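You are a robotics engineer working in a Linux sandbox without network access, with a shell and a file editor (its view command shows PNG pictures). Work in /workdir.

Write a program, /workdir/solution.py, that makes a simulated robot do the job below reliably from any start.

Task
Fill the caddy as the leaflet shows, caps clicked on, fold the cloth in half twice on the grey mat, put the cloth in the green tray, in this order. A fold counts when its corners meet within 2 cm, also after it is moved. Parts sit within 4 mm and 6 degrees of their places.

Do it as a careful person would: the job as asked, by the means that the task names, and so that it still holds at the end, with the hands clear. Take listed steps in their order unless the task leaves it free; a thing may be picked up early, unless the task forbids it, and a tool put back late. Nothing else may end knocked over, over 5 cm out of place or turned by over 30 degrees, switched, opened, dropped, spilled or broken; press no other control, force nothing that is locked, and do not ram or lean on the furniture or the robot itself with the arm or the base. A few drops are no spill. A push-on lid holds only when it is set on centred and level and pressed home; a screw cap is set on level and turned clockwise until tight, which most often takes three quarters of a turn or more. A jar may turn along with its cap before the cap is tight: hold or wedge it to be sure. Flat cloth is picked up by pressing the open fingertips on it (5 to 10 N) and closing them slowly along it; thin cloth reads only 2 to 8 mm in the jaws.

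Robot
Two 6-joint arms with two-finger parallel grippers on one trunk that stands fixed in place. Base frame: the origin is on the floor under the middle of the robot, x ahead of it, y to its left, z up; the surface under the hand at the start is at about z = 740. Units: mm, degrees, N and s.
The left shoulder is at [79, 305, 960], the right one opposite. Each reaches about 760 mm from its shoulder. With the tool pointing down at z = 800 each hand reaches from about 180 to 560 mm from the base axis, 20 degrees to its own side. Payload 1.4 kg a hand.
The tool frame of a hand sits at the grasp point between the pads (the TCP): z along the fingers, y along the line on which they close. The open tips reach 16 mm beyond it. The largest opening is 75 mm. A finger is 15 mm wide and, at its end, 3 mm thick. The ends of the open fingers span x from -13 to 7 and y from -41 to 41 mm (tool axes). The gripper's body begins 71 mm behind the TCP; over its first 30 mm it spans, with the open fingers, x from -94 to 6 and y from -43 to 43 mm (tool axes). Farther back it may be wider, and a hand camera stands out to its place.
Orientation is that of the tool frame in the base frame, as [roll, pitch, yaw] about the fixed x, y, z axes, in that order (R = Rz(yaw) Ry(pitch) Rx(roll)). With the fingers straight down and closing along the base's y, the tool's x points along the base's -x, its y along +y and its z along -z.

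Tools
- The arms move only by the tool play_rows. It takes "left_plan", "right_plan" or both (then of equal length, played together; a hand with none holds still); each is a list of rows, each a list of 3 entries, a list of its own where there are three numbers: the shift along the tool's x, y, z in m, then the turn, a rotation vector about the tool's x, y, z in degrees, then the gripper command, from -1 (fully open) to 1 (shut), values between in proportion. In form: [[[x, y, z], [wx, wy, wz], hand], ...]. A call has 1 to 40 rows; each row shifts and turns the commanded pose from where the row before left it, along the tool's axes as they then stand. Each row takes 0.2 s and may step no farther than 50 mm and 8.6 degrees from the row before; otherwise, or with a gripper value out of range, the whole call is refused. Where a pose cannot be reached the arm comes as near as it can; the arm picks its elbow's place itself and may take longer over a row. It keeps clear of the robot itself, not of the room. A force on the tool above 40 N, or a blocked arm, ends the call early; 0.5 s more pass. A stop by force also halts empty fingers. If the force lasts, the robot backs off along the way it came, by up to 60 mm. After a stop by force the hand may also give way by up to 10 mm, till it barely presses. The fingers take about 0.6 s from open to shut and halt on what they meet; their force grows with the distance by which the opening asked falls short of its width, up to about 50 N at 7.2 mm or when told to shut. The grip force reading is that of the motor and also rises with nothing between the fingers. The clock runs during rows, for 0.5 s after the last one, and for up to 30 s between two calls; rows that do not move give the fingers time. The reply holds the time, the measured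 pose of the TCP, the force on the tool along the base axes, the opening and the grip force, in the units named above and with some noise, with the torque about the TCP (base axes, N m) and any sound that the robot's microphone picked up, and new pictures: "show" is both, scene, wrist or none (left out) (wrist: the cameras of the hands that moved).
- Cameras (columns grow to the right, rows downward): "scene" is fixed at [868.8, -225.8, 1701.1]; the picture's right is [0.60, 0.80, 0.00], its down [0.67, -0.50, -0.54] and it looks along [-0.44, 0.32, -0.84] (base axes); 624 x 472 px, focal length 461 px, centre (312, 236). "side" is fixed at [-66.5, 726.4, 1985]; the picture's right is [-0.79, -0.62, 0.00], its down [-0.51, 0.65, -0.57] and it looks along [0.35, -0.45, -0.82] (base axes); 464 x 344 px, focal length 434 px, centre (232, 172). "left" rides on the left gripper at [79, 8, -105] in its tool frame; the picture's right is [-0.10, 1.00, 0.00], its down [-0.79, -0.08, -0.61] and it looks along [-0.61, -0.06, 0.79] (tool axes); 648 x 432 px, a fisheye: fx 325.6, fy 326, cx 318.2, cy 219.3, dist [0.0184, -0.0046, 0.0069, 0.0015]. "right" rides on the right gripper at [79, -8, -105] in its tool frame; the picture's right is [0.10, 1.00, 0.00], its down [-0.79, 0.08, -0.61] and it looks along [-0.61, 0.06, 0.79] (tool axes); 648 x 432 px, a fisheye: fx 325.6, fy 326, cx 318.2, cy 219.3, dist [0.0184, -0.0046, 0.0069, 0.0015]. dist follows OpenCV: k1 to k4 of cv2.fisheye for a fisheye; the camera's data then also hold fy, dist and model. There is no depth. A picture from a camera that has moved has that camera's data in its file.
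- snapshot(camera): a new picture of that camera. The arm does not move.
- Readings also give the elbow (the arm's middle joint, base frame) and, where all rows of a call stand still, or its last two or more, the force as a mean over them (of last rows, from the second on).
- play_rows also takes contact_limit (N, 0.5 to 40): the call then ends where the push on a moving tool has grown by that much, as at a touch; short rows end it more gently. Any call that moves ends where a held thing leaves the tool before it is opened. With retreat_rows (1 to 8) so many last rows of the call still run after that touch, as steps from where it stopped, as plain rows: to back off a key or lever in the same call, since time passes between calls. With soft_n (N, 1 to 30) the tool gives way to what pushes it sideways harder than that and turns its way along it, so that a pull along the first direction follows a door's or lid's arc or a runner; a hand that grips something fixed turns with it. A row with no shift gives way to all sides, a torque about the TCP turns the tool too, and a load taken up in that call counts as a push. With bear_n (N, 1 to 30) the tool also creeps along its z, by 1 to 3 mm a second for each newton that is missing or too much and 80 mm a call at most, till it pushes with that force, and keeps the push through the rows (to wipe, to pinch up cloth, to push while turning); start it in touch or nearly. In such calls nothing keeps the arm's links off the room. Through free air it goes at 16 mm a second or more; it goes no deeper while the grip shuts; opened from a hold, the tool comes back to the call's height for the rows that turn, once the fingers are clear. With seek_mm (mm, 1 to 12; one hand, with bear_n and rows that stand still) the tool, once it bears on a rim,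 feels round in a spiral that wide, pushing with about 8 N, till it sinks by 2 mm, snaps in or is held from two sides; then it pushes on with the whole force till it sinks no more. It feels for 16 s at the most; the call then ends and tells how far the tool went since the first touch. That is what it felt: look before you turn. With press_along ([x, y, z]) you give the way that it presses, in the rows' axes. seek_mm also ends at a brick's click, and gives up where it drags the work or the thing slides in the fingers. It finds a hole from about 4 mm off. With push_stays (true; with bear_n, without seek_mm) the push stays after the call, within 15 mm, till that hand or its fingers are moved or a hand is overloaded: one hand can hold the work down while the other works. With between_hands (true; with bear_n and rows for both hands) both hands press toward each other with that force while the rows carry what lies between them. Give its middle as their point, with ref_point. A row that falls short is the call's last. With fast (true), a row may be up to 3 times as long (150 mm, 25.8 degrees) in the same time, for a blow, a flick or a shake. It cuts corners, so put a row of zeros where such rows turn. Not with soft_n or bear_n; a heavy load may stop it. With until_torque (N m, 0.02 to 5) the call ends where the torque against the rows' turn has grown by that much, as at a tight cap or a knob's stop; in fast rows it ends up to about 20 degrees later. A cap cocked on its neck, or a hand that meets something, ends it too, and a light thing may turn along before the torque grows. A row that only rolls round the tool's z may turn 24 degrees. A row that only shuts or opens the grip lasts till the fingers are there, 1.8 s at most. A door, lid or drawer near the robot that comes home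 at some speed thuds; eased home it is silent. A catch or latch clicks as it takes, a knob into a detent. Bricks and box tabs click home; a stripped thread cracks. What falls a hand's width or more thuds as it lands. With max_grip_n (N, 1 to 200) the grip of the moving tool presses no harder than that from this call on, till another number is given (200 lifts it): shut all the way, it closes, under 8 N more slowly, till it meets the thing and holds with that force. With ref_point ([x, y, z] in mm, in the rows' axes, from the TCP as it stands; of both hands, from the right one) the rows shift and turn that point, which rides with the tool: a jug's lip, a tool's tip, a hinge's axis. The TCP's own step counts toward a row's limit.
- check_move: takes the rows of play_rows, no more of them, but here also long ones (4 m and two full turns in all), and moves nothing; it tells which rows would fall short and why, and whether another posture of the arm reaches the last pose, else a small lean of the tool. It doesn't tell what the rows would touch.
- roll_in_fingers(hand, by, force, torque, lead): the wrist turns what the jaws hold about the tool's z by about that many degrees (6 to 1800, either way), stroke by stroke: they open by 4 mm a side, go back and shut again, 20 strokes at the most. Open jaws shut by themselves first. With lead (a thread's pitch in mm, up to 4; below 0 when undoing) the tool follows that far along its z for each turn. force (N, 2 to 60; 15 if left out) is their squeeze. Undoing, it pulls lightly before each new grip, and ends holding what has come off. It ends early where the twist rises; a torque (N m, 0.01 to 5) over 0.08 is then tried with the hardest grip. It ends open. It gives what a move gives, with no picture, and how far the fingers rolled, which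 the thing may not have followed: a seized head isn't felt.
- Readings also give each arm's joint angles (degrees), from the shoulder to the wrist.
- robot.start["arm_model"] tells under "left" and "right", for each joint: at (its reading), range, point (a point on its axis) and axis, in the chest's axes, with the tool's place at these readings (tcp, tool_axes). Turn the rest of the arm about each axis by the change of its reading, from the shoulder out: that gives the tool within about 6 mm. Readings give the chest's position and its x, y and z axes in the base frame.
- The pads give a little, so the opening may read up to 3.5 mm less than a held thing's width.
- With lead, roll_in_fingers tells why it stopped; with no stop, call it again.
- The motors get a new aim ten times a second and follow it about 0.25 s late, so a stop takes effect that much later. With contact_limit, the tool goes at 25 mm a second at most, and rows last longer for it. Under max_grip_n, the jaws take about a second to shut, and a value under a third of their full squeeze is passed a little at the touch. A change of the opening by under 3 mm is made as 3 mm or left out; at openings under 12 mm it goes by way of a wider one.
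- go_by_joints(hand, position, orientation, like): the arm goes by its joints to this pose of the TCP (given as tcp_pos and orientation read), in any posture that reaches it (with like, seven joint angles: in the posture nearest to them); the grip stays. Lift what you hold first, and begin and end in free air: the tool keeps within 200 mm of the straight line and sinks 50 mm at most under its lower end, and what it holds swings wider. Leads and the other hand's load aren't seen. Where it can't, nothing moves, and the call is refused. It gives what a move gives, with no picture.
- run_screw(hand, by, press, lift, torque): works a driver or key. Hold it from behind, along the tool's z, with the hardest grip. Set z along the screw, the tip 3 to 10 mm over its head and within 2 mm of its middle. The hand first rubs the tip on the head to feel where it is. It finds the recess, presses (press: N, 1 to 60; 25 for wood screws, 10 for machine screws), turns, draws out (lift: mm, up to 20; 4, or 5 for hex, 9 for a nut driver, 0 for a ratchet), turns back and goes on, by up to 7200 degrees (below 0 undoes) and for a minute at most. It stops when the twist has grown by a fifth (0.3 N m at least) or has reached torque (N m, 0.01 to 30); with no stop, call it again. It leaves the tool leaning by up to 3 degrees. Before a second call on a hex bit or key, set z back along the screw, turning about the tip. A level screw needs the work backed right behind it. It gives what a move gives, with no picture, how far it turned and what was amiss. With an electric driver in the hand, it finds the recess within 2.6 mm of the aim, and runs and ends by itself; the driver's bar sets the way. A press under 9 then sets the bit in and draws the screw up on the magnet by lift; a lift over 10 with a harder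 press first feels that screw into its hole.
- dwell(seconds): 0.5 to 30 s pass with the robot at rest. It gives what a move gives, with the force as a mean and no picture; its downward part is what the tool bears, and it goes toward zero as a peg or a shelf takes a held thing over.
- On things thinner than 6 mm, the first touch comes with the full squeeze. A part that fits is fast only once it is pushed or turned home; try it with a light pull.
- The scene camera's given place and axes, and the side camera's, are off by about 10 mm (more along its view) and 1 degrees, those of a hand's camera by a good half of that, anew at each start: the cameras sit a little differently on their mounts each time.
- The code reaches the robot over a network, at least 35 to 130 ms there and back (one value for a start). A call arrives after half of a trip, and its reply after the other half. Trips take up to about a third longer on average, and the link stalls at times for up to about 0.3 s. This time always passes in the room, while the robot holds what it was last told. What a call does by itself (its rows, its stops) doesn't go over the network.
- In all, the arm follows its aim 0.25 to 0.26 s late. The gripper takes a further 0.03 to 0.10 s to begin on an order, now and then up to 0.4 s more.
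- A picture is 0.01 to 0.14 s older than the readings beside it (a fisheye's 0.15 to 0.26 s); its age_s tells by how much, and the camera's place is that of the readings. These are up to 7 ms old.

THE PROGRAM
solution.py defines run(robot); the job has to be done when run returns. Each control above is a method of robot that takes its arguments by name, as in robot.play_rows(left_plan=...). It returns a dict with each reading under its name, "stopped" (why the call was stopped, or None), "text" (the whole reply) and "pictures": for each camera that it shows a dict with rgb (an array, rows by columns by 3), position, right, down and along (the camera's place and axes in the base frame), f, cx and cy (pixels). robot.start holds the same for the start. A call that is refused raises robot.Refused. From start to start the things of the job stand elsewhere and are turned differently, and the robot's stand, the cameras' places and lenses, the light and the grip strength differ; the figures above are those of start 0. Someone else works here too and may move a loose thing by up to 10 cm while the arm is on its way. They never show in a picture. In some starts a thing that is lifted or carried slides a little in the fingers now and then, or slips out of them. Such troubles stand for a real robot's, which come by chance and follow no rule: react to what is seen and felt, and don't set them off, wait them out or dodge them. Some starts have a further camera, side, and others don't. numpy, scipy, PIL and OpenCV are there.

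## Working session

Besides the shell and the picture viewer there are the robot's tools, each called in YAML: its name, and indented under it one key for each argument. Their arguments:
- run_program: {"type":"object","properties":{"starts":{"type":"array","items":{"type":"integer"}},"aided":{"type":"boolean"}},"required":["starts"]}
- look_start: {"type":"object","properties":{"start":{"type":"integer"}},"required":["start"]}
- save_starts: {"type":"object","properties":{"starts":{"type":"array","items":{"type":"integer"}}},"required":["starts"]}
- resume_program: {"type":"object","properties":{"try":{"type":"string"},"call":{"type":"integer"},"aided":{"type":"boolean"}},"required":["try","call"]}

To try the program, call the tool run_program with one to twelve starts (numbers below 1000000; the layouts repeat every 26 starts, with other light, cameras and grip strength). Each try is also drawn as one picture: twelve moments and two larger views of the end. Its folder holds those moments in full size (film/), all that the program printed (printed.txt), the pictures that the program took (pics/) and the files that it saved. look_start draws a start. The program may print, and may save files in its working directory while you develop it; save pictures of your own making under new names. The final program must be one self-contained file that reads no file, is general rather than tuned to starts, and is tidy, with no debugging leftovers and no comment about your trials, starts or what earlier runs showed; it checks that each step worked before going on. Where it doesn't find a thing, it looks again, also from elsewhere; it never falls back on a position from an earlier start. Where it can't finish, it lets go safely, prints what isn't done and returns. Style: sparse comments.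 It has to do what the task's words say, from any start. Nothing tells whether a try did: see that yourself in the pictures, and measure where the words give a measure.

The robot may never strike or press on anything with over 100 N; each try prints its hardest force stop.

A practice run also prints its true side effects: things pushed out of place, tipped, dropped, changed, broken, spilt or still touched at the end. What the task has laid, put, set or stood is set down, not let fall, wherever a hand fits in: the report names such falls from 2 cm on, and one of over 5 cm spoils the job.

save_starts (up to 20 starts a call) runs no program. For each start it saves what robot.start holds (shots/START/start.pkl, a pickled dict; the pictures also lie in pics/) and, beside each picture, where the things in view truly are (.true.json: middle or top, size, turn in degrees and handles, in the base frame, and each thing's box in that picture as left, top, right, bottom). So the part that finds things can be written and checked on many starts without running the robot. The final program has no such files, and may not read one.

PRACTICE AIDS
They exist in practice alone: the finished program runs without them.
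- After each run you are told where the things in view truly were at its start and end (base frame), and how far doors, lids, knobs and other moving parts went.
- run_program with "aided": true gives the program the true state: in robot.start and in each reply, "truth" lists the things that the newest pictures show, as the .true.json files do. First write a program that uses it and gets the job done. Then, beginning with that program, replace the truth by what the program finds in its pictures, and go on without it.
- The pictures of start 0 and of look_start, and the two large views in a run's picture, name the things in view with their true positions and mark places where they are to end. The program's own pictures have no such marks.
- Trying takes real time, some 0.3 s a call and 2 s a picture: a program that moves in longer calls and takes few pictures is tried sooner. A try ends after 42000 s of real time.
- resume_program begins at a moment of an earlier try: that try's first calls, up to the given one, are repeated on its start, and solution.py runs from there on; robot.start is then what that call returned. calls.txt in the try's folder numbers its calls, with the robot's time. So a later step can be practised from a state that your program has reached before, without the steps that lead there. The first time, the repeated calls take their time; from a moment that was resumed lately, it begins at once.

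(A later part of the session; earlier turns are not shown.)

```bash
cd /workdir && cat src/h_survey.py src/k_caddy.py
```

```text
def spot_cloth(picture):
    """Rough place of the cloth in a picture of a fixed camera."""
    red, green, blue = np.moveaxis(picture['rgb'].astype(float), -1, 0)
    count, _, stats, centres = cv2.connectedComponentsWithStats(np.uint8((blue > 1.5 * red) & (blue > 1.1 * green) & (blue > 50)))
    if count < 2 or stats[1:, 4].max() < (picture['f'] / 15) ** 2:
        return None
    u, v = (centres[1 + stats[1:, 4].argmax()] - [picture['cx'], picture['cy']]) / picture['f']
    ray = np.array(picture['along']) + u * np.array(picture['right']) + v * np.array(picture['down'])
    return picture['position'] + ray * (MAT - picture['position'][2]) / ray[2]


class Survey(Motion):
    """Calibrates the arms and keeps track of what is on the table."""

    def outlooks(self, arm, centre, count, scatter=140.):
        """Joint angles, unlike one another, at which the hand's camera looks down on a part of the table."""
        draw = lambda low, high: self.chance.uniform(low, high, 8000)
        tools = Pose(np.c_[draw(260, 620), centre[1] + draw(-260, 260), draw(925, 1060)], aim(draw(-70, 70), draw(-20, 45), draw(-25, 25)))
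        q, eye, ray = arm.joints(tools), (tools * arm.mount).p, tools.R @ unit([-.45, 0, .9])
        miss = norm((eye + ray * ((TABLE - eye[:, 2:]) / ray[:, 2:]) - centre)[:, :2])
        good = np.nonzero((slack(q) > 6) & (ray[:, 2] < -.4) & (q[:, 1] > -25))[0]
        good = good[np.argsort(miss[good])][:600]
        good = good[gap(self.obstacles(arm) + self.other(arm).solids(), arm.balls(q[good], OPEN, arm.load())) > 25]
        q = q[good[:max(np.sum(miss[good] < scatter), 3 * count)]]
        picked = [0]
        while len(picked) < min(count, len(q)):
            picked.append(int(norm((q[:, None] - q[picked]) * [1.5, 1, 1, 1, 1.5, .7]).min(1).argmax()))
        return list(q[picked]) if len(q) else []

    def tour(self, arm, centre, count, scatter=140.):
        self.park(self.other(arm))
        stops, views = self.outlooks(arm, centre, count, scatter), []
        while stops:
            self.travel(arm, stops.pop(int(np.argmin([norm(q - arm.q) for q in stops]))))
            views.append(self.look(arm))
        return views

    def calibrate(self):
        self.fixtures = [box(170, 2000, -2000, 2000, 0, 875)]
        self.park(self.right)
        self.park(self.left)
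        cameras = [name for name in ('scene', 'side') if name in self.robot.start['pictures']]
        spots = (spot_cloth(self.robot.snapshot(camera=name)['pictures'][name]) for name in cameras * 2)
        middle = next((spot for spot in spots if spot is not None), None)
        if middle is None:
            raise Stuck('the cloth was not found')
        self.fixtures += [box(765, 2000, -2000, 2000, 0, 2000), box(-2000, 2000, middle[1] + 710, 2000, 0, 2000)]
        self.mat, self.views, self.landmarks = None, {}, []
        for arm, side in ((self.left, 230), (self.right, -120)):
            for attempt in range(3):
                self.views[arm] = self.tour(arm, middle + [40, side, 0], 18 + 4 * attempt, 160)
                calibration = Calibration(arm, self.views[arm])
                try:
                    self.mat = calibration.solve(self.mat)
                    break
                except Stuck:
                    calibration.undo()
            else:
                raise Stuck(f'the {arm.side} camera could not be calibrated')
            self.landmarks += list(calibration.landmarks())

    def on_mat(self, x, y, z=0.):
        return self.mat.carry(np.array([[x, y, z]], float))[0]

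    def locate(self, thing, views):
        """Searches the views for a thing; tells whether it was found."""
        x, y, _ = self.mat.p
        grid = Map(x - 300, x + 400, y - 560, y + 60, 4) if thing.shape is TRAY else Map(x - 290, x + 310, y - 150, y + 590, 2)
        contents = [other for other in self.things if thing in (other.base, other.base and other.base.base)]
        best, others = (None, .55), self.scenery([thing] + contents)
        for guess in guesses(thing, views, grid, [marker.colour for marker in self.markers if marker.base]):
            middle = (guess * Pose(thing.shape.middle)).p
            near = sorted((view for view in views if view.sees(middle[None])[0]), key=lambda view: norm(view.pose.p - middle))
            riders = [solid.at(guess * thing.pose.inv()) for other in contents for solid in other.solids()]
            found = fit(thing.shape, guess, near[:6], [10, 10, 3, 1, 1, 10], others=others + riders, about=middle)
            if found[1] > best[1] and gap(others, carry_balls(found[0], thing.shape.balls)) > -6:
                best = found
        if best[0]:
            self.shift(thing, best[0])
            thing.base = None
        return best[0] is not None

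    def shift(self, thing, pose):
        """Moves a thing, with all that sits in it."""
        for other in self.things:
            if other.base is thing:
                self.shift(other, pose * thing.pose.inv() * other.pose)
        thing.pose = pose

    def furnish(self):
        self.mat = self.mat * flat(0, 0, 0, -90 * round(bearing(self.mat.R[:, 0]) / 90))
        self.caddy, self.tray = Thing('caddy', CADDY), Thing('tray', TRAY, 'green')
        self.bottle, self.eraser = Thing('bottle', BOTTLE, 'orange'), Thing('eraser', ERASER, 'yellow')
        self.markers = [Thing(ink + ' marker', MARKER, ink) for ink in INKS]
        self.caps = [Thing(ink + ' cap', CAP, ink) for ink in INKS]
        self.things = [self.caddy, self.tray, self.bottle, self.eraser] + self.markers + self.caps
        points = np.array(self.landmarks)
        points = points[(points[:, 2] > TABLE + 20) & (self.mat.inv().carry(points)[:, 0] > MAT_HALF)]
        self.fixtures = [box(-2000, 2000, -2000, 2000, 0, TABLE), box(-2000, 2000, 760, 2000, -800, 1300).at(self.mat)] + boards(points, self.chance)
        for thing in self.things:
            self.locate(thing, self.views[self.right if thing is self.tray else self.left])
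        for marker in self.markers:
            if marker.pose:
                level = flat(*marker.pose.p[:2], TABLE, bearing(marker.pose.R[:, 2]))
                self.fixtures += [box(start, end, -24, 24, 0, 10).at(level) for start, end in RACK_BARS]
class Filler(Hands):
    """Fills the caddy: markers, then caps, then eraser and bottle."""

    def sequence(self):
        far = lambda thing: -norm((self.caddy.pose * Pose(HOLES[thing.colour])).p - SHOULDER['left'])
        return sorted(self.markers, key=far) + sorted(self.caps, key=far) + [self.eraser, self.bottle]

    @contextmanager
    def foreseen(self, things):
        """The table as it will be when these things are in their seats; their present places count as taken."""
        poses, fixtures = [thing.pose for thing in things], self.fixtures
        self.fixtures = fixtures + [solid for thing in things for solid in thing.solids()]
        for thing in things:
            thing.pose = self.seat(thing).poses()[0]
        try:
            yield
        finally:
            self.fixtures = fixtures
            for thing, pose in zip(things, poses):
                thing.pose = pose

    def taking(self, thing):
        return min([(options.cost[:, 0] + options.holds.cost).min() for options in self.takes(thing)] + [HOPELESS])

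    def seating(self, thing):
        with self.foreseen(self.markers + self.caps):
            holds = HOLDS[thing.shape]
            return min((self.leaves(self.left, thing, self.seat(thing), holds).cost.min(1) + holds.cost).min(), HOPELESS)

    def better_stand(self):
        """A slightly different place for the empty caddy, where it bars a thing or a seat; otherwise None."""
        tests = [(self.taking, thing) for thing in self.sequence() if thing.pose] + [(self.seating, self.eraser)]
        tests = [(test, thing) for test, thing in tests if test(thing) > 38]
        if not tests:
            return None
        solids, stand = self.fixtures[1:] + self.scenery([self.caddy]), self.caddy.pose
        shifts = [0 * UP] + [30 * heading(way) for way in range(0, 360, 60)]
        tried = [(stand.shifted(shift) * flat(0, 0, 0, yaw), norm(shift) / 8 + abs(yaw) / 5) for shift in shifts for yaw in (0, -20, 20)]
        costs = []
        for self.caddy.pose, effort in tried:
            balls = carry_balls(self.caddy.pose, CADDY.balls)
            free = gap(solids, balls) > 6 and (carry_balls(self.mat.inv(), balls)[:, 1] - balls[:, 3]).min() > MAT_HALF - 15
            costs.append(effort - 10 * (effort == 0) + sum(test(thing) for test, thing in tests) if free or effort == 0 else np.inf)
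        self.caddy.pose = stand
        log('stand', [thing.name for _, thing in tests], np.array(costs))  # dev
        return Seat(None, [tried[np.argmin(costs)][0]], 0) if np.argmin(costs) else None

    def clearing_ahead(self, thing):
        """A place for a thing that the markers, once they stand, would bar; otherwise None."""
        now, sequence = self.taking(thing), self.sequence()
        with self.foreseen(sequence[:sequence.index(thing)]):
            return self.clearings(thing, self.seat(thing)) if self.taking(thing) > max(now + 4, 18) else None

    def spot(self, thing):
        view = self.find(thing)
        if thing.shape is CAP:
            self.face_cap(thing, view)

    def rescue(self):
        """After a step that failed: lifts the hands clear, and puts down what they still hold."""
        for arm in self.arms:
            for attempt in range(3):
                with suppress(Stuck):
                    thing = arm.held
                    if thing:
                        self.grip([arm], 0, 2)
                    if thing and arm.opening < 9:
                        thing.pose, arm.held = arm.tool() * arm.hold, None
                        thing.pose.p[2] = TABLE + 10
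                    if arm.tool().p[2] < TABLE + 190:
                        self.glide(arm, arm.tool().shifted(40 * UP), 10)
                    if arm.held:
                        self.put(arm, self.clearings(thing, self.seat(thing) if thing.shape in RESTS else None))
                    break

    def bring(self, thing, where):
        """Moves a thing that is in the way to the place that a function names, if it names one."""
        for attempt in range(3):
            try:
                if not (thing.pose and where()):
                    return
                log('BRING', thing.name, self.robot.n)  # dev
                self.spot(thing)
                seat = where()
                stance = seat and self.choose(thing, self.takes(thing), seat)[1]
                if stance:
                    self.take(thing, stance)
                    self.put(stance.arm, seat)
                    self.find(thing)
                return
            except Stuck as trouble:
                log('   STUCK', trouble, self.robot.n)  # dev
                self.rescue()

    def sits(self, thing, view):
        """Tells whether a picture shows a thing in its seat."""
        seat = self.seat(thing).poses()[0]
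        seat = seat * flat(0, 0, 0, 180 * (thing.pose.R[:, 0] @ seat.R[:, 0] < 0))
        pose, score = fit(thing.shape, seat, [view], [3, 3, 3, 3, 3, 3], (10, 6, 3, 2), self.blockers(thing, view), about=thing.middle())
        miss, tilt = (pose * Pose(thing.shape.middle)).p - (seat * Pose(thing.shape.middle)).p, np.degrees(norm(pose.R[:2, 2]))
        self.note('seated? %s tilt %.1f' % (miss, tilt), thing, pose, score)  # dev
        return score > .45 and norm(miss) < 4.5 and tilt < 4.5 and (thing.fast or miss[2] < 0)

    def seated(self, thing):
        views = []
        for _ in range(3):
            views.append(self.gaze(thing.middle(), 190., [thing], UP, unlike=views))
            self.crop(views[-1], thing.middle(), 'check')  # dev
            if not self.refit(self.caddy, views[-1], least=.4, hidden_counts=True):
                self.find(self.caddy)
            elif self.sits(thing, views[-1]):
                return True
        return False

    def place(self, thing):
        for attempt in range(9):
            log(thing.name, attempt, self.robot.n)  # dev
            try:
                if thing.base and self.seated(thing):
                    return
                if any(arm.held for arm in self.arms):
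                    raise Stuck('a hand is not free')
                self.spot(thing)
                goal = self.seat(thing)
                stance, seat = self.plan(thing, goal)
                log('   take', self.desc(stance), 'cost %.0f' % self.plan_cost, seat is goal)  # dev
                self.take(thing, stance)
                self.put(stance.arm, seat)
            except Stuck as trouble:
                log('   STUCK', trouble, self.robot.n)  # dev
                thing.failures += 1 + 2 * isinstance(trouble, Lost)
                self.rescue()
                if thing.failures > 5:
                    break
        raise Stuck(f'the {thing.name} is not in its place')

    def fill(self):
        self.find(self.caddy)
        self.bring(self.caddy, self.better_stand)
        for thing in self.caps + [self.eraser, self.bottle]:
            self.bring(thing, lambda: self.clearing_ahead(thing))
        for thing in self.sequence():
            self.place(thing)
            self.mark(thing.name)  # dev
        view = self.gaze(self.caddy.middle() + 40 * UP, 230., [self.caddy], UP)
        self.crop(view, self.caddy.middle(), 'all')  # dev
        self.refit(self.caddy, view, least=.4)
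        for thing in self.caps + [self.eraser, self.bottle]:
            if not self.sits(thing, view):
                self.place(thing)
```

```bash
cd /workdir && python3 layouts.py | head -26 | awk -F'|' '{print $1 "|" $9 "|" $10}' > tmp/l1.txt; rm -f tmp/o_range*; for r in "range(0,13)" "range(13,26)"; do python3 t34.py "{}" "$r" > "tmp/o_$r.txt" 2>&1 & done; wait; cat tmp/o_range* | sed -E 's/  */ /g; s/\. / /g; s/\.]/]/g; s/tilt//g; s/ gap [0-9]* \|//g; s/site//; s/once//; s/\[-?0 -?0\]//g; s/\(-?[0-9]+\)//g; s/^[0-9]+ //; s/  +/ /g' | cut -c1-110 > tmp/l2.txt; paste tmp/l1.txt tmp/l2.txt
```

```text
0 484,45 | 445,37 | 589,-276	 [-20 7] left 27 gain 27 tray 0 -2 -> -11 drape skew -5 36 tray 0 -11 -> -2 stow 45 
1 584,-255 | 613,-254 | 654,-588	 [-20 7] right 39 gain 27 tray 27 6 -> -14 stow STUCK the cloth is out of reach ['holding', 'posture', 'postur
2 484,-5 | 471,-35 | 602,-321	 [ 0 22] left 27 gain 33 tray 0 -13 -> -14 drape skew -7 39 tray 0 -14 -> -13 stow 45 
3 484,-5 | 473,-29 | 680,-327	 [ 0 -8] left 27 gain 37 tray 6 0 -> -13 drape skew -5 36 tray 11 -13 -> 0 stow 45 
4 484,45 | 511,55 | 662,-274	 [0 7] left 27 gain 28 tray 3 2 -> -13 drape skew -7 39 tray 7 -13 -> 2 stow 45 
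5 434,-105 | 416,-91 | 625,-400	 [0 7] right 27 gain 23 tray 0 5 -> -10 drape skew -4 39 tray 0 -10 -> 5 stow 45 
6 434,-5 | 410,6 | 505,-336	 [ 0 22] left 27 gain 27 drape skew -13 39stow 45 
7 484,-55 | 500,-75 | 533,-362	 [-20 22] left 27 gain 37 tray 0 7 -> -13 drape skew -7 33 tray 0 -13 -> 7 stow 45 
8 484,45 | 509,49 | 582,-289	 [0 7] left 27 gain 28 tray 0 1 -> -13 drape skew -7 39 tray 0 -13 -> 1 stow 45 
9 484,-5 | 459,-14 | 659,-333	 [ 0 22] left 27 gain 33 tray 3 -9 -> -14 drape skew -7 39 tray 4 -14 -> -9 stow 45 
10 484,-5 | 518,-1 | 676,-319	 [0 7] left 27 gain 36 tray 3 14 -> -13 drape skew -6 39 tray 11 -13 -> 14 stow 45 
11 484,-5 | 458,2 | 663,-322	 [0 7] left 27 gain 36 tray 3 -7 -> -13 drape skew -6 39 tray 7 -13 -> -7 stow 45 
12 534,95 | 534,95 | 695,-223	 [-20 7] left 27 gain 27 tray 17 -17 -> -14 drape skew -12 42 tray 17 -14 -> -17 stow 45 
13 484,45 | 471,13 | 588,-255	 [0 7] left 27 gain 28 tray 0 -1 -> -13 drape skew -7 39 tray 0 -13 -> -1 stow 45 
14 484,-55 | 520,-78 | 715,-398	 [-20 22] left 27 gain 37 tray 15 -2 -> -12 drape skew -6 39 tray 16 -12 -> -2 stow 45 
15 484,-55 | 450,-87 | 641,-386	 [-20 22] left 27 gain 37 tray 0 1 -> -12 drape skew -6 39 tray 0 -12 -> 1 stow 45 
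16 434,-105 | 464,-108 | 643,-401	 [20 -8] right 27 gain 23 tray 0 13 -> -11 drape skew -5 36 tray 3 -11 -> 13 stow 45 
17 484,-55 | 521,-68 | 549,-382	 [-20 7] left 27 gain 40 tray 0 4 -> -12 drape skew -5 36 tray 0 -12 -> 4 stow 45 
18 584,-5 | 584,-5 | 759,-339	 [-20 22] left 27 gain 54 tray 24 -6 -> -14 drape skew -21 49 tray 26 -14 -> -6 stow 49 
19 484,-5 | 507,-25 | 647,-322	 [ 0 22] left 27 gain 33 tray 0 8 -> -14 drape skew -7 39 tray 3 -14 -> 8 stow 45 
20 434,-55 | 396,-65 | 592,-380	 [20 22] left 27 gain 36 tray 0 -12 -> -11 drape skew -5 36 tray 0 -11 -> -12 stow 45 
21 484,-55 | 524,-80 | 708,-372	 [-20 22] left 27 gain 37 tray 12 4 -> -12 drape skew -6 39 tray 15 -12 -> 4 stow 45 
22 534,-105 | 582,-85 | 609,-443	 [-20 -8] right 27 gain 39 tray 0 -1 -> -14 drape skew -13 39 tray 0 -14 -> -1 stow 45 
23 484,-105 | 439,-120 | 595,-416	 [-20 -8] right 27 gain 28 tray 0 -8 -> -13 drape skew -6 39 tray 0 -13 -> -8 stow 45 
24 434,-105 | 481,-129 | 644,-424	 [20 -8] right 27 gain 23 tray 3 -15 -> -11 drape skew -5 36 tray 3 -11 -> -15 stow 45 
25 484,-55 | 486,-24 | 612,-365	 [-20 -8] left 27 gain 42 tray 0 4 -> -11 drape skew -4 33 tray 0 -11 -> 4 stow 45 
```

```bash
cd /workdir && sed -n 1,116p src/a_kin.py | grep -n "def aim" -A6; cat > t42.py <<'E'
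import sys
sys.argv=['x','{}','[]']
exec(open('t34.py').read())
b = Fake.__new__(Fake); b.__dict__.update(undump('/workdir/tmp/cal/3.pkl'))
for a in b.arms: a.q = PARK[a.side].copy(); a.order = a.q.copy()
b.tray = Thing('tray', TRAY, 'green'); b.things=[b.tray]; b.fixtures = [box(-2000, 2000, -2000, 2000, 0, TABLE + 22)]; b.right.facing=-1
for y in (-230,-277,-327,-430,-577):
  print(y,end=': ')
  for x in (430,460,490,520,545,568):
    b.tray.pose=flat(x,y,TABLE,-13); way=heading(-58); spot=level(b.tray.pose.p+110*way,TABLE+4)
    try:
        t=b.trailing(spot,way,[(0,7)])[0]; z=t.R[:,2]; print('%d[p%.0f l%.0f tw%.0f]'%(x,np.degrees(np.arctan2(z@way,-z[2])),np.degrees(np.arcsin(t.R[2,1])),(bearing(t.R[:,1])+58)%180-90),end=' ')
    except Stuck: print(x,'-',end=' ')
  print()
E
python3 t42.py
```

```text
58:def aim(azimuth, pitch=0., lean=0.):
59-    """Tool axes: fingers down, swung forward by pitch and sideways by lean, facing azimuth."""
60-    return rot(2, azimuth) @ rot(0, lean) @ rot(1, -pitch) @ np.diag([-1., 1., -1.])
61-
62-
63-def chain(side, q):
64-    """Origins and axes of the six links, and the tool's pose."""
-230: 430[p36 l0 tw0] 460[p36 l0 tw0] 490[p36 l0 tw0] 520[p36 l0 tw0] 545[p36 l0 tw0] 568[p36 l0 tw0] 
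-277: 430[p36 l0 tw0] 460[p36 l0 tw0] 490[p36 l0 tw0] 520[p36 l0 tw0] 545[p36 l0 tw0] 568[p36 l0 tw0] 
-327: 430[p36 l0 tw0] 460[p36 l0 tw0] 490[p36 l0 tw0] 520[p36 l0 tw0] 545[p36 l0 tw0] 568[p36 l0 tw0] 
-430: 430[p36 l0 tw0] 460[p36 l0 tw0] 490[p36 l0 tw0] 520[p36 l0 tw0] 545[p36 l0 tw0] 568[p42 l0 tw0] 
-577: 430[p36 l0 tw0] 460[p36 l0 tw0] 490[p42 l0 tw0] 520[p45 l0 tw0] 545[p48 l-3 tw10] 568[p49 l18 tw0] 
```

```bash
cd /workdir && cat > uv.sh <<'E'
#!/bin/bash
# uv.sh RUN [tags] : (u,v,z) of c0|c1|c3 against c2
python3 - "$@" <<'PY'
import sys,glob,re,numpy as np
tags=sys.argv[2:] or ['FOLD_AGAIN','STOW']
for d in sorted(glob.glob(f'runs/{sys.argv[1]}_start*'),key=lambda d:int(d.split('start')[1].split('_')[0])):
    out=d.split('start')[1]+':'
    for l in open(d+'/out.txt',errors='ignore').read().split('\n'):
        l=re.sub(r' +',' ',l).strip();w=l.split(' ')[0]
        if w=='VARIANT' and '{}' not in l: out+=' '+re.sub(r"[' :{}]|steps.*?\],?",'',l[8:])
        if w=='FOLD_ONCE': out+=' F1 '+'|'.join(re.sub(' ','',p).rsplit(',',1)[0] for p in l.split('|')[1:3])
        if any(w.startswith(t) for t in tags) and 'SPREAD' in l:
            P=[np.array(p.split(','),float) for p in l.split('|')[1:4]];m=re.search(r'SPREAD (\d+) xy (\d+) top (\S+)',l)
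            out+=' %s '%{'FOLD_AGAIN':'F2'}.get(w,w)+'|'.join('%d,%d,%d'%(round((p[0]-p[1])*.707),round((p[0]+p[1])*.707),p[2]) for p in P)+' S%s/%s'%(m[1],m[2])
        if w in('STUCK','Traceback') and not l[-1].isdigit(): out+=' '+l[:44]
    print(out)
PY
E
chmod +x uv.sh; ./uv.sh 145; ./uv.sh 146 FOLD_AGAIN stack STOW; ./uv.sh 126 FOLD_AGAIN; ./uv.sh 125 FOLD_AGAIN; ./uv.sh 128 FOLD_AGAIN
```

```text
0: d1 F1 3,-10|-7,3 F2 8,8,2|-1,3,1|-21,-11,5 S36/36 STOW 11,6,6|0,0,3|-19,-8,7 S34/34
2: d1 F1 -276,-90|-2,67 STUCK the two left corners could not be pick
3: d1 F1 -3,-8|-6,4 F2 0,7,10|-4,-1,8|-8,4,13 S16/9 STOW 6,0,3|-1,-16,5|-6,6,11 S24/23
4: d1 F1 -6,-9|-6,1 F2 13,3,0|-6,10,2|-28,1,15 S43/40
5: d5 F1 4,-13|-11,-1 F2 -11,2,5|-4,-4,5|-23,-4,7 S24/23 STOW -23,11,1|-1,-3,7|-32,2,3 S32/32
12: d5 F1 -6,-9|-11,1 F2 4,-1,5|4,-5,5|-17,-1,9 S21/21 STOW 8,2,7|6,-4,2|-13,13,9 S26/25
14: d1 F1 -4,-10|-4,5 F2 1,0,6|1,1,5|-24,-1,11 S26/26
18: d5 F1 -7,-12|-13,4 F2 13,4,0|1,-2,2|-9,5,17 S28/23 STOW 21,13,10|14,-4,0|10,27,10 S32/31
20: d5 STUCK the cloth is out of reach
23: d5 F1 0,-9|-3,7 F2 6,0,5|-5,12,8|-23,-3,9 S29/28 STOW 5,-1,2|-6,14,5|-23,5,7 S29/28
0: pitch27,actsACC F1 1,-4|-2,7 F2 21,2,0|-3,6,2|-7,0,17 S32/28 stack 21,1,0|-3,6,3|-6,3,17 S32/27 STOW 280,1,6|249,17,0|260,21,26 S280/280
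3: pitch27,actsCCA F1 -4,-9|-9,4 F2 0,3,5|-2,8,3|-4,-2,9 S12/10 stack 0,3,5|-2,8,4|-4,1,9 S10/8 STOW 3,1,9|1,1,5|-1,2,11 S11/4
4: pitch27,actsBCC F1 11,-20|-13,-1 F2 -1,17,3|1,-4,8|-5,-8,9 S26/25 stack 0,20,0|1,-4,8|-3,-1,8 S25/23 STOW 9,5,-1|11,-11,3|6,4,2 S17/16
5: pitch27,actsCCA F1 -10,-4|-8,6 F2 -11,-12,4|-5,-1,6|-10,0,16 S19/16 stack -8,-13,5|-5,-1,7|-14,7,16 S23/21 STOW -7,-4,3|-3,0,2|-20,4,15 S25/21
12: pitch27,actsBCC F1 -9,-9|-8,4 F2 8,-3,5|1,-1,2|8,4,6 S10/9 stack 38,4,0|-12,-13,2|3,-3,9 S53/53
14: pitch27,actsACC F1 0,-9|-5,3 F2 2,4,9|4,0,8|-5,-2,11 S12/9 stack 2,4,9|4,0,8|-5,-2,11 S12/9 STOW 2,8,11|4,-1,7|-4,3,10 S13/9
0: F1 -1,-6|-7,6 F2 6,4,3|2,-2,2|-13,-1,6 S20/20 STUCK the four corners could not be picked u
3: F1 -5,-8|-9,3 F2 -7,3,11|-8,-2,10|-19,1,14 S24/19
4: F1 -4,-9|-8,2 F2 1,6,7|2,1,7|-10,0,10 S14/12
12: F1 -4,-8|-6,3 F2 1,0,5|6,-5,5|-4,-1,7 S11/11 STUCK a pose is out of reach
14: F1 -4,-8|-5,4 F2 -1,4,6|1,-1,6|-11,0,10 S15/12 STUCK the four corners could not be picked u
23: F1 5,-36|-9,28
0: F1 9,-13|-5,1 F2 -4,5,4|0,-3,4|-149,189,0 S243/243 STUCK missed
3: F1 -2,-7|-1,2 F2 19,-1,0|-3,8,1|14,3,5 S24/24 STUCK missed
4: F1 -1,-7|2,5 F2 11,3,2|-1,9,1|1,1,5 S14/14 STUCK the cloth is out of reach
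12: F1 28,3|-39,23 STUCK a straight move is out of reach
14: F1 -3,-11|-4,2 F2 25,17,0|8,2,2|20,14,6 S31/31 STUCK the four corners could not be picked u
18: F1 -4,-10|-5,3 F2 35,-5,0|11,-2,2|25,8,5 S35/35 STUCK the cloth is out of reach
0: F1 -5,-5|-5,9 F2 17,-3,0|-4,8,1|-10,-1,16 S31/27
2: F1 -12,-5|2,55 F2 21,13,16|-37,47,11|-2,1,24 S67/67 STUCK missed
3: F1 -6,-9|-6,4 F2 19,2,0|-5,8,1|4,-2,7 S25/25
4: F1 -7,-9|-9,3 F2 11,1,0|-4,11,2|-10,-3,16 S26/21
5: F1 2,-10|-7,6 F2 -1,4,4|-3,-1,3|-13,-6,8 S16/15
12: F1 -10,-6|-10,8 F2 22,-2,0|-5,2,2|8,8,5 S27/27 STUCK the tray could not be slid along
14: F1 -6,-8|-7,2 F2 16,-2,0|-1,2,2|-8,0,9 S26/25 STUCK the tray could not be slid along
18: F1 -6,-11|-15,4 F2 9,5,0|0,-7,3|-9,-2,17 S26/20 STUCK the tray could not be slid along
```

```bash
cd /workdir; ls runs/14[2-6]_start*/v_* | sed -E 's/.*v_[0-9]+_//' | sort | uniq -c; grep -n "def tint" -A14 src/*.py
```

```text
      4 .A.jpg
      2 .B.jpg
      4 .C.jpg
      6 .before.jpg
     29 combed.jpg
      3 down.jpg
     52 end-left.jpg
     19 end-right.jpg
     48 far-left.jpg
     48 far-right.jpg
     17 freed.jpg
      3 gripped.jpg
     17 lifted.jpg
     30 opened.jpg
      3 over.jpg
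     25 patted.jpg
     19 raised.jpg
     19 stack.jpg
src/f_things.py:140:def tint(colour, name):
src/f_things.py-141-    """How surely pixels have that colour, from 0 to 1; NaN stays."""
src/f_things.py-142-    if name == 'black':
src/f_things.py-143-        return np.clip((.48 - colour.max(-1)) * 7, 0, 1) * np.clip((.16 - np.ptp(colour, axis=-1)) * 15, 0, 1)
src/f_things.py-144-    if name == 'white':
src/f_things.py-145-        return np.clip((colour.min(-1) - .55) * 6, 0, 1) * np.clip((.2 - np.ptp(colour, axis=-1)) * 12, 0, 1)
src/f_things.py-146-    hsv = cv2.cvtColor(np.float32(np.nan_to_num(colour)).reshape(-1, 1, 3), cv2.COLOR_RGB2HSV).reshape(colour.shape)
src/f_things.py-147-    hue, width = HUES[name]
src/f_things.py-148-    return np.clip(3.5 - 3 * np.abs(wrap(hsv[..., 0] - hue)) / width, 0, 1) * np.clip((hsv[..., 1] - .22) * 7, 0, 1) + 0 * colour[..., 0]
src/f_things.py-149-
src/f_things.py-150-
src/f_things.py-151-def patch(x, y, x0, x1, half):
src/f_things.py-152-    return (x >= x0) & (x <= x1) & (np.abs(y) <= half)
src/f_things.py-153-
src/f_things.py-154-
```

```bash
cd /workdir && cat > ds.py <<'E'
# dataset of stack views: (name, view, true corners in my frame)
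from off import *
import os
def collect(pattern, tags):
    D=[]
    for f in sorted(glob.glob(f'runs/{pattern}/v_*.jpg')):
        tag=f.split('_',3)[-1][:-4] if False else os.path.basename(f)[6:-4]
        if tag not in tags: continue
        run=f.split('/')[1]; call=int(os.path.basename(f)[2:5]); S=run.split('start')[1].split('_')[0]
        cks=sorted(glob.glob(f'runs/{run}/ck_*.pkl'))
        b=Job.__new__(Job); b.__dict__.update(undump(cks[-1] if cks else f'tmp/cal/{S}.pkl'))
        try: v=replay(run,b,call)
        except Exception as e: print(f,'skip',repr(e)[:40]); continue
        m=camlib.truth(int(S)%26)['grey mat']['top']
        C=(b.mat*flat(m[0],m[1],MAT).inv()).carry(np.array(b.true_cloth['own_corners'],float))
        C0=np.array(camlib.truth(int(S)%26)['cloth']['own_corners'],float); C=np.roll(C,-int(np.argmax(C0[:,1]-C0[:,0])),0)
        v.arm=None; D.append((f'{run[:3]}.{run.split("start")[1]}{tag}',v,C))
    return D
if __name__=='__main__':
    D=collect(sys.argv[1],sys.argv[3:]); dump(D,'tmp/%s.pkl'%sys.argv[2]); print(len(D))
E
python3 ds.py '14[3-6]_start*' ds1 .A .B .C .before stack patted freed 2>&1 | tail -5
cat > t43.py <<'E'
from off import *
D=[d for d in undump('tmp/%s.pkl'%sys.argv[1]) if any(t in d[0] for t in sys.argv[2:])]; ims=[]
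for name,v,C in D:
    c=C[2]; g=Map(c[0]-80,c[0]+25,c[1]-25,c[1]+80,.4); L=np.nan_to_num(g.layers([v],C[3][2]-4)[0])
    b=L[...,2]; m=np.median(b[tint(L,'cloth')>.5]) if (tint(L,'cloth')>.5).any() else 1
    im=np.uint8(np.clip(128+(b/m-1)*300,0,255)); im=np.dstack([im,im,np.uint8(im*(1-.3*tint(L,'cloth')))]); im=np.ascontiguousarray(im[::-1,::-1])
    for k,col in zip(range(4),[(0,255,0),(255,0,0),(0,0,0),(0,0,255)]):
        p=v.ground(v.pixels(C[k]),C[3][2]-4); cv2.circle(im,(int((c[1]+80-p[1])/.4),int((c[0]+25-p[0])/.4)),2,col,-1)
    ims.append(im)
mont(ims,6,'tmp/a.png',1,[d[0] for d in D])
E
python3 t43.py ds1 before stack
```

```text
74Traceback (most recent call last):
  File "/workdir/t43.py", line 4, in <module>
    c=C[2]; g=Map(c[0]-80,c[0]+25,c[1]-25,c[1]+80,.4); L=np.nan_to_num(g.layers([v],C[3][2]-4)[0])
                                                                       ~~~~~~~~^^^^^^^^^^^^^^^
  File "/workdir/lib.py", line 504, in layers
    layers.append(np.where(sample(view.clear, uv)[..., None] > 0, sample(view.colour, uv), np.nan))
                                  ^^^^^^^^^^
    val = self.func(instance)
  File "/workdir/lib.py", line 416, in clear
    uv = self.lens.pixels(self.arm.mount.inv().carry(part))
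                          ^^^^^^^^^^^^^^
AttributeError: 'NoneType' object has no attribute 'mount'
```

View /workdir/tmp/a.png

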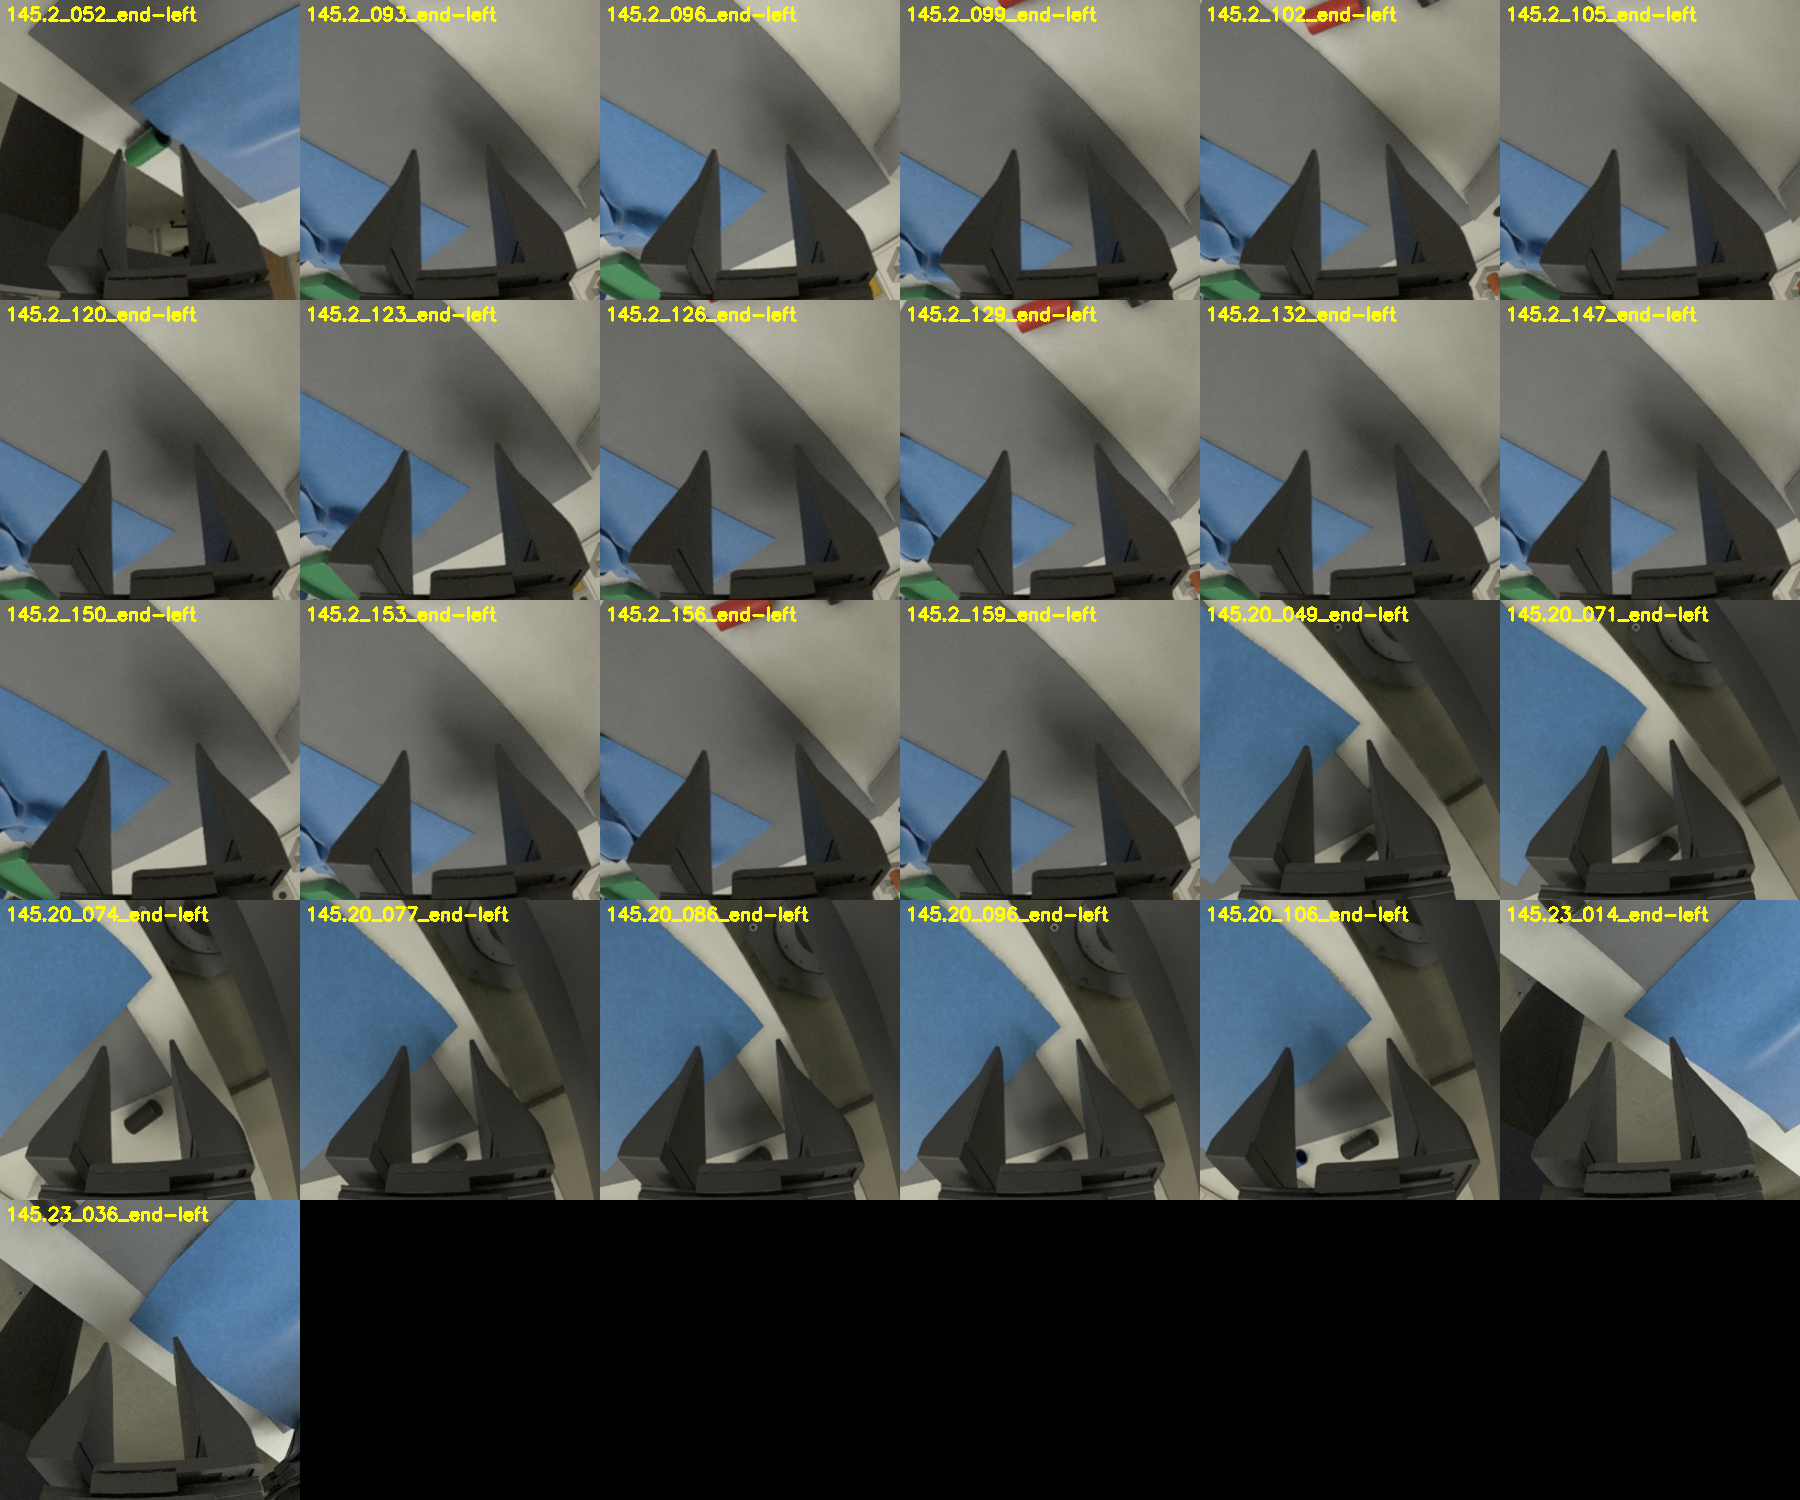

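```bash
cd /workdir && sed -i 's/v.arm=None; //' ds.py && python3 ds.py '14[3-6]_start*' ds1 .A .B .C .before stack patted freed 2>&1 | tail -1 && python3 t43.py ds1 before stack && python3 -c "
import cv2;print(cv2.imread('tmp/a.png').shape)"
```

```text
74
(1052, 1578, 3)
```

View /workdir/tmp/a.png

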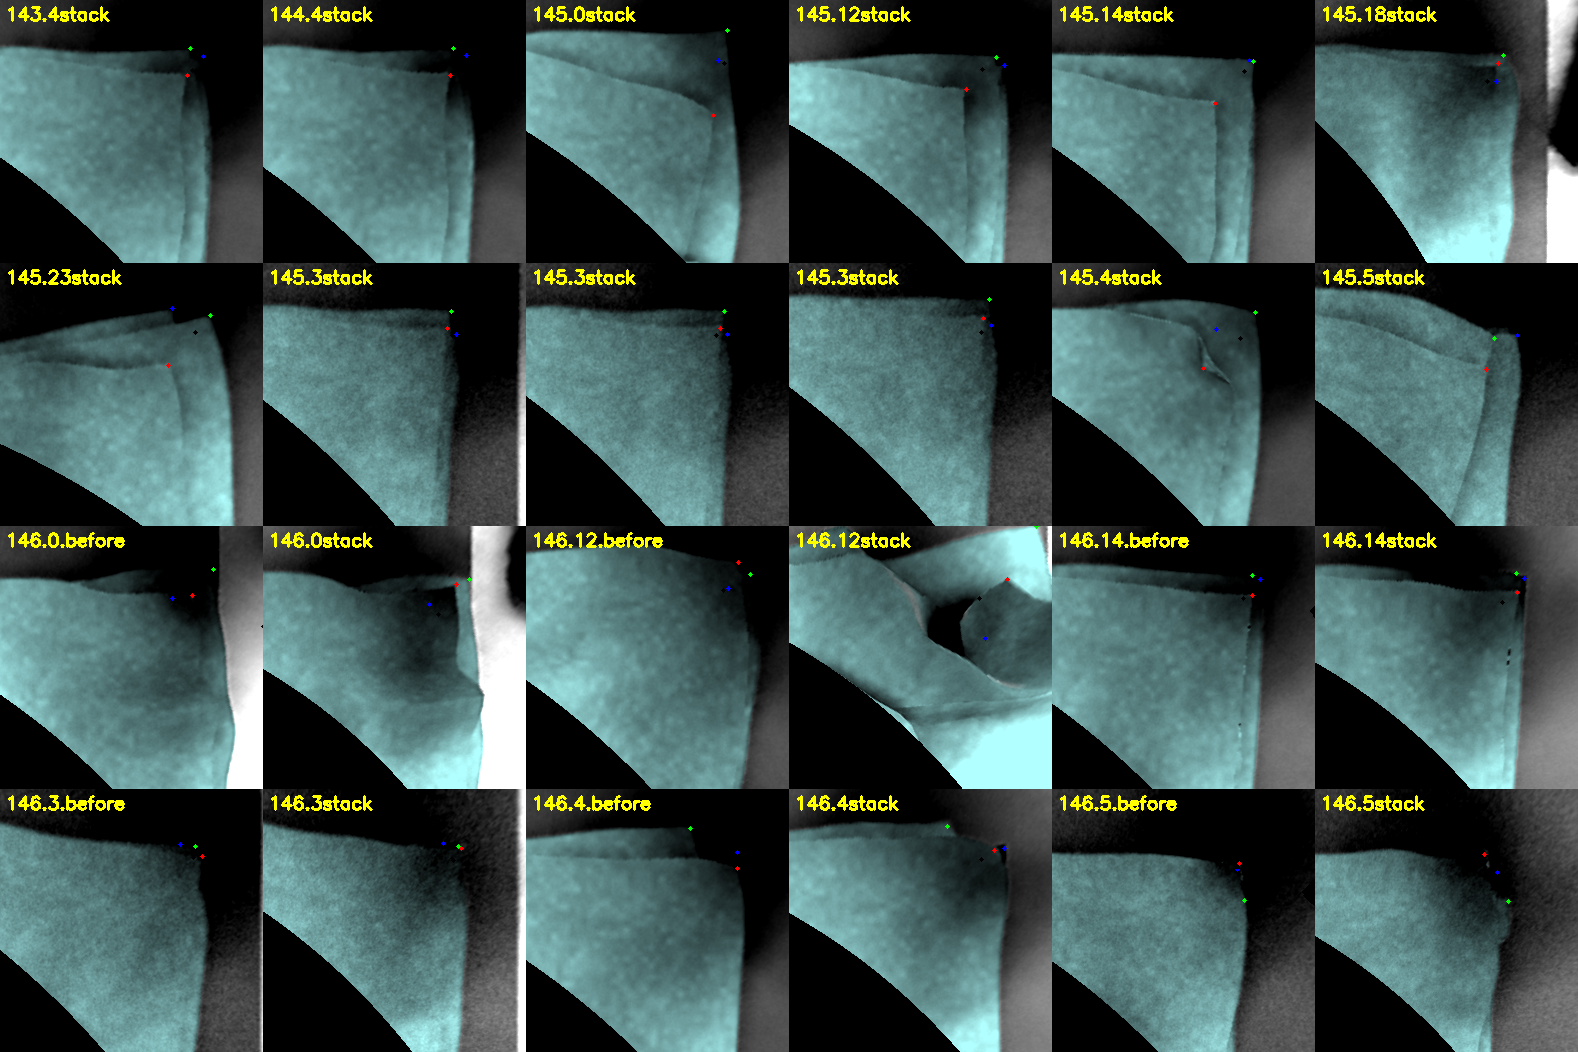

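```bash
cd /workdir && grep -n "def gaze" -A62 src/j_hands.py
```

```text
12:    def gaze(self, spot, distance=220., skip=(), along_=None, arms=None, near=None, unlike=()):
13-        """A picture of a spot: from above, or at a slant along a given direction; and not like earlier views."""
14-        draw = lambda low, high: self.chance.uniform(low, high, 4000)
15-        for farthest, arm in product((1.7, 2.4), arms or self.arms):
16-            R = aim(draw(-130, 130), draw(-40, 65), draw(-40, 40))
17-            rays, far = R @ SIGHT, draw(farthest / 2, farthest)
18-            eyes = spot - (distance * far)[:, None] * rays
19-            q = arm.joints(Pose(eyes - R @ arm.mount.p, R))
20-            angle = 5 * (1 + rays[:, 2]) if along_ is None else 8 * np.abs(np.abs(rays @ along_) - .75)
21-            cost = (norm((q - arm.q) * EFFORT) / 70 if near is None else norm((q - near) * EFFORT) / 15) + 2 * far + angle
22-            cost += sum(8 * np.maximum(1 - norm(rays - unit(spot - view.pose.p)) / .7, 0) for view in unlike)
23-            good = np.nonzero((slack(q) > 5) & (rays[:, 2] < -.45) & (q[:, 1] > -30))[0]
24-            good = good[np.argsort(cost[good])][:250]
25-            if len(good):
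26-                self.park(self.other(arm))
27-                good = good[gap(self.obstacles(arm) + self.other(arm).solids(), arm.balls(q[good], OPEN, arm.load())) > 22]
28-                sights = spot - rays[good, None] * np.arange(25., 300, 5)[:, None]
29-                cost[good] += 4 * (gap(self.scenery(skip), np.dstack([sights, np.zeros(sights.shape[:2])])) < 15)
30-            if len(good):
31-                self.travel(arm, q[good[cost[good].argmin()]])
32-                if not arm.held:
33-                    arm.grip = -1.
34-                return self.look(arm)
35-        raise Stuck('no camera can be brought to look there')
36-
37-    def blockers(self, thing, view):
38-        held = view.arm.held
39-        return self.scenery([thing]) + ([solid.at(view.tool * view.arm.hold) for solid in held.shape.solids] if held else [])
40-
41-    def alike(self, thing):
42-        return [solid for other in self.markers + self.caps if other is not thing and other.colour == thing.colour for solid in other.solids()]
43-
44-    def refit(self, thing, view, reaches=(14, 8, 4, 2), least=.5, hidden_counts=False):
45-        """Corrects the pose of a thing from a picture; tells whether it was seen there."""
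46-        spread = IN_CADDY if thing.base else ON_TABLE
47-        pose, score = fit(thing.shape, thing.pose, [view], spread, reaches, self.blockers(thing, view), about=thing.middle())
48-        self.note('refit', thing, pose, score)  # dev
49-        if score > least:
50-            self.shift(thing, pose)
51-        return score > least or hidden_counts and score < 0
52-
53-    def inspect(self, thing, unlike=()):
54-        return self.gaze(thing.middle(), 200., [thing], thing.pose.R[:, 2] if thing.shape is CAP else None, unlike=unlike)
55-
56-    def find(self, thing):
57-        """Looks at a thing where it was last seen; failing that, ever wider around."""
58-        views, last = [], thing.pose and thing.middle()
59-        for _ in range(3 * bool(thing.pose)):
60-            views.append(self.inspect(thing, views))
61-            if self.refit(thing, views[-1], least=.6):
62-                return views[-1]
63-            self.locate(thing, views)
64-        sweeps = [(self.left, self.on_mat(0, 330), 8, 200), (self.left, self.on_mat(0, 100), 8, 200), (self.right, self.on_mat(0, -250), 8, 200)]
65-        for sweep in [(view.arm, last, 5, 90) for view in views[:1]] + sweeps[::-1 if thing is self.tray else 1]:
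66-            if self.locate(thing, self.tour(*sweep)) and self.refit(thing, view := self.inspect(thing)):
67-                return view
68-        raise Lost(f'the {thing.name} was not found')
69-
70-    def facing(self, cap, view):
71-        """Above zero where the cap's pose starts at its open end, which looks dark."""
72-        eye = cap.pose.inv().carry(view.pose.p[None])[0]
73-        end = CAP_LENGTH * (eye[2] > CAP_LENGTH / 2)
74-        level = lambda points: sample(view.colour, view.pixels(cap.pose.carry(np.array(points, float)))).max(1) + .005
```

```bash
cd /workdir && cat > t44.py <<'E'
from off import *
def top_corner(view, rough, out, z, dbg=None):
    """The tip of the pack's top layer, by the shade along its edges."""
    grid = Map(-75, 30, -75, 30, .5)
    spots = flat(*rough[:2], z, bearing(out) - 45).carry(grid.spots(0).reshape(-1, 3)).reshape(len(grid.xy), -1, 3)
    colour = sample(view.colour, view.pixels(spots))
    seen, blue = np.float32(sample(view.clear, view.pixels(spots))), cv2.GaussianBlur(np.float32(tint(colour, 'cloth')), (0, 0), 1.5)
    shade = np.log(colour.sum(-1) + .05)
    dx, dy = np.meshgrid(*[np.arange(-36, 36.1, .5)] * 2, indexing='ij')
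    smear = lambda image, weight: cv2.filter2D(np.float32(image), -1, np.float32(weight / weight.sum()))
    score = -P['bias'] * grid.xy.sum(-1)
    for side in (0, 1):
        best = 0
        for angle in np.radians(np.arange(-21, 22, 3)):
            across, along = (dx, dy)[side] * np.cos(angle) + (dy, dx)[side] * np.sin(angle), (dy, dx)[side] * np.cos(angle) - (dx, dy)[side] * np.sin(angle)
            band = lambda image, at: smear(image, np.exp(-((across - at) / P['w']) ** 2 - (along / P['l']) ** 2))
            step = band(shade, -1.2) - band(shade, 1.2) - P['hp'] * (band(shade, -4) - band(shade, 4))
            outside = band(blue, 2.5) ** 2
            edge = (np.clip((step - P['lo']) / P['hi'], 0, 1) * outside + P['sil'] * (1 - outside) * band(blue, -1.5)) * band(blue, -2) * (band(seen, 0) > .99)
            best = np.maximum(best, smear(edge, np.exp(-(across / .6) ** 2 + along / P['len']) * (along < 0)))
        score = score + best
    if dbg is not None: dbg.append((shade, score))
    return spots.reshape(-1, 3)[score.argmax()], score.max()
P=dict(bias=.003,w=.8,l=4,hp=.3,lo=.012,hi=.04,sil=.45,len=25)
if __name__=='__main__':
  P.update(eval(sys.argv[2])); D=[d for d in undump('tmp/%s.pkl'%sys.argv[1]) if any(t in d[0] for t in sys.argv[3:])]; t0=time.time(); s=''
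  for name,v,C in D:
    z=MAT+8; p,sc=top_corner(v,C[2],heading(-45 if 'pat' not in name else -57),z); t=v.ground(v.pixels(C[3]),z)
    s+='%s %.0f(%.1f) '%(name.rstrip('abcdefghijklmnopqrstuvwxyz.'),norm(p-t),sc)
  print(s,'%.1f s'%((time.time()-t0)/len(D)))
E
python3 t44.py ds1 "{}" before stack; python3 t44.py ds1 "{}" patted
```

```text
143.4 2(1.8) 144.4 1(1.8) 145.0 3(1.8) 145.12 1(2.0) 145.14 0(2.0) 145.18 6(1.0) 145.23 2(1.8) 145.3 1(1.7) 145.3 1(1.8) 145.3 1(1.5) 145.4 17(1.5) 145.5 1(1.9) 146.0 6(1.4) 146.0 6(1.7) 146.12 2(1.2) 146.12 22(1.2) 146.14 0(2.0) 146.14 1(1.7) 146.3 2(1.1) 146.3 4(1.2) 146.4 3(1.3) 146.4 66(1.1) 146.5 75(1.0) 146.5 4(1.1)  0.7 s
143.4 2(1.4) 144.4 138(1.0) 145.0 21(1.2) 145.0 37(1.3) 145.12 51(1.3) 145.12 75(1.3) 145.14 385(0.5) 145.14 383(0.5) 145.18 26(0.9) 145.18 119(1.1) 145.23 7(1.1) 145.23 2(1.2) 145.3 51(1.1) 145.3 54(1.2) 145.4 377(0.5) 145.4 377(0.5) 145.5 24(1.4) 145.5 3(1.8) 146.0 397(0.5) 146.12 355(0.5) 146.14 3(1.4) 146.3 57(0.8) 146.4 20(1.1) 146.5 32(1.4)  0.7 s
```

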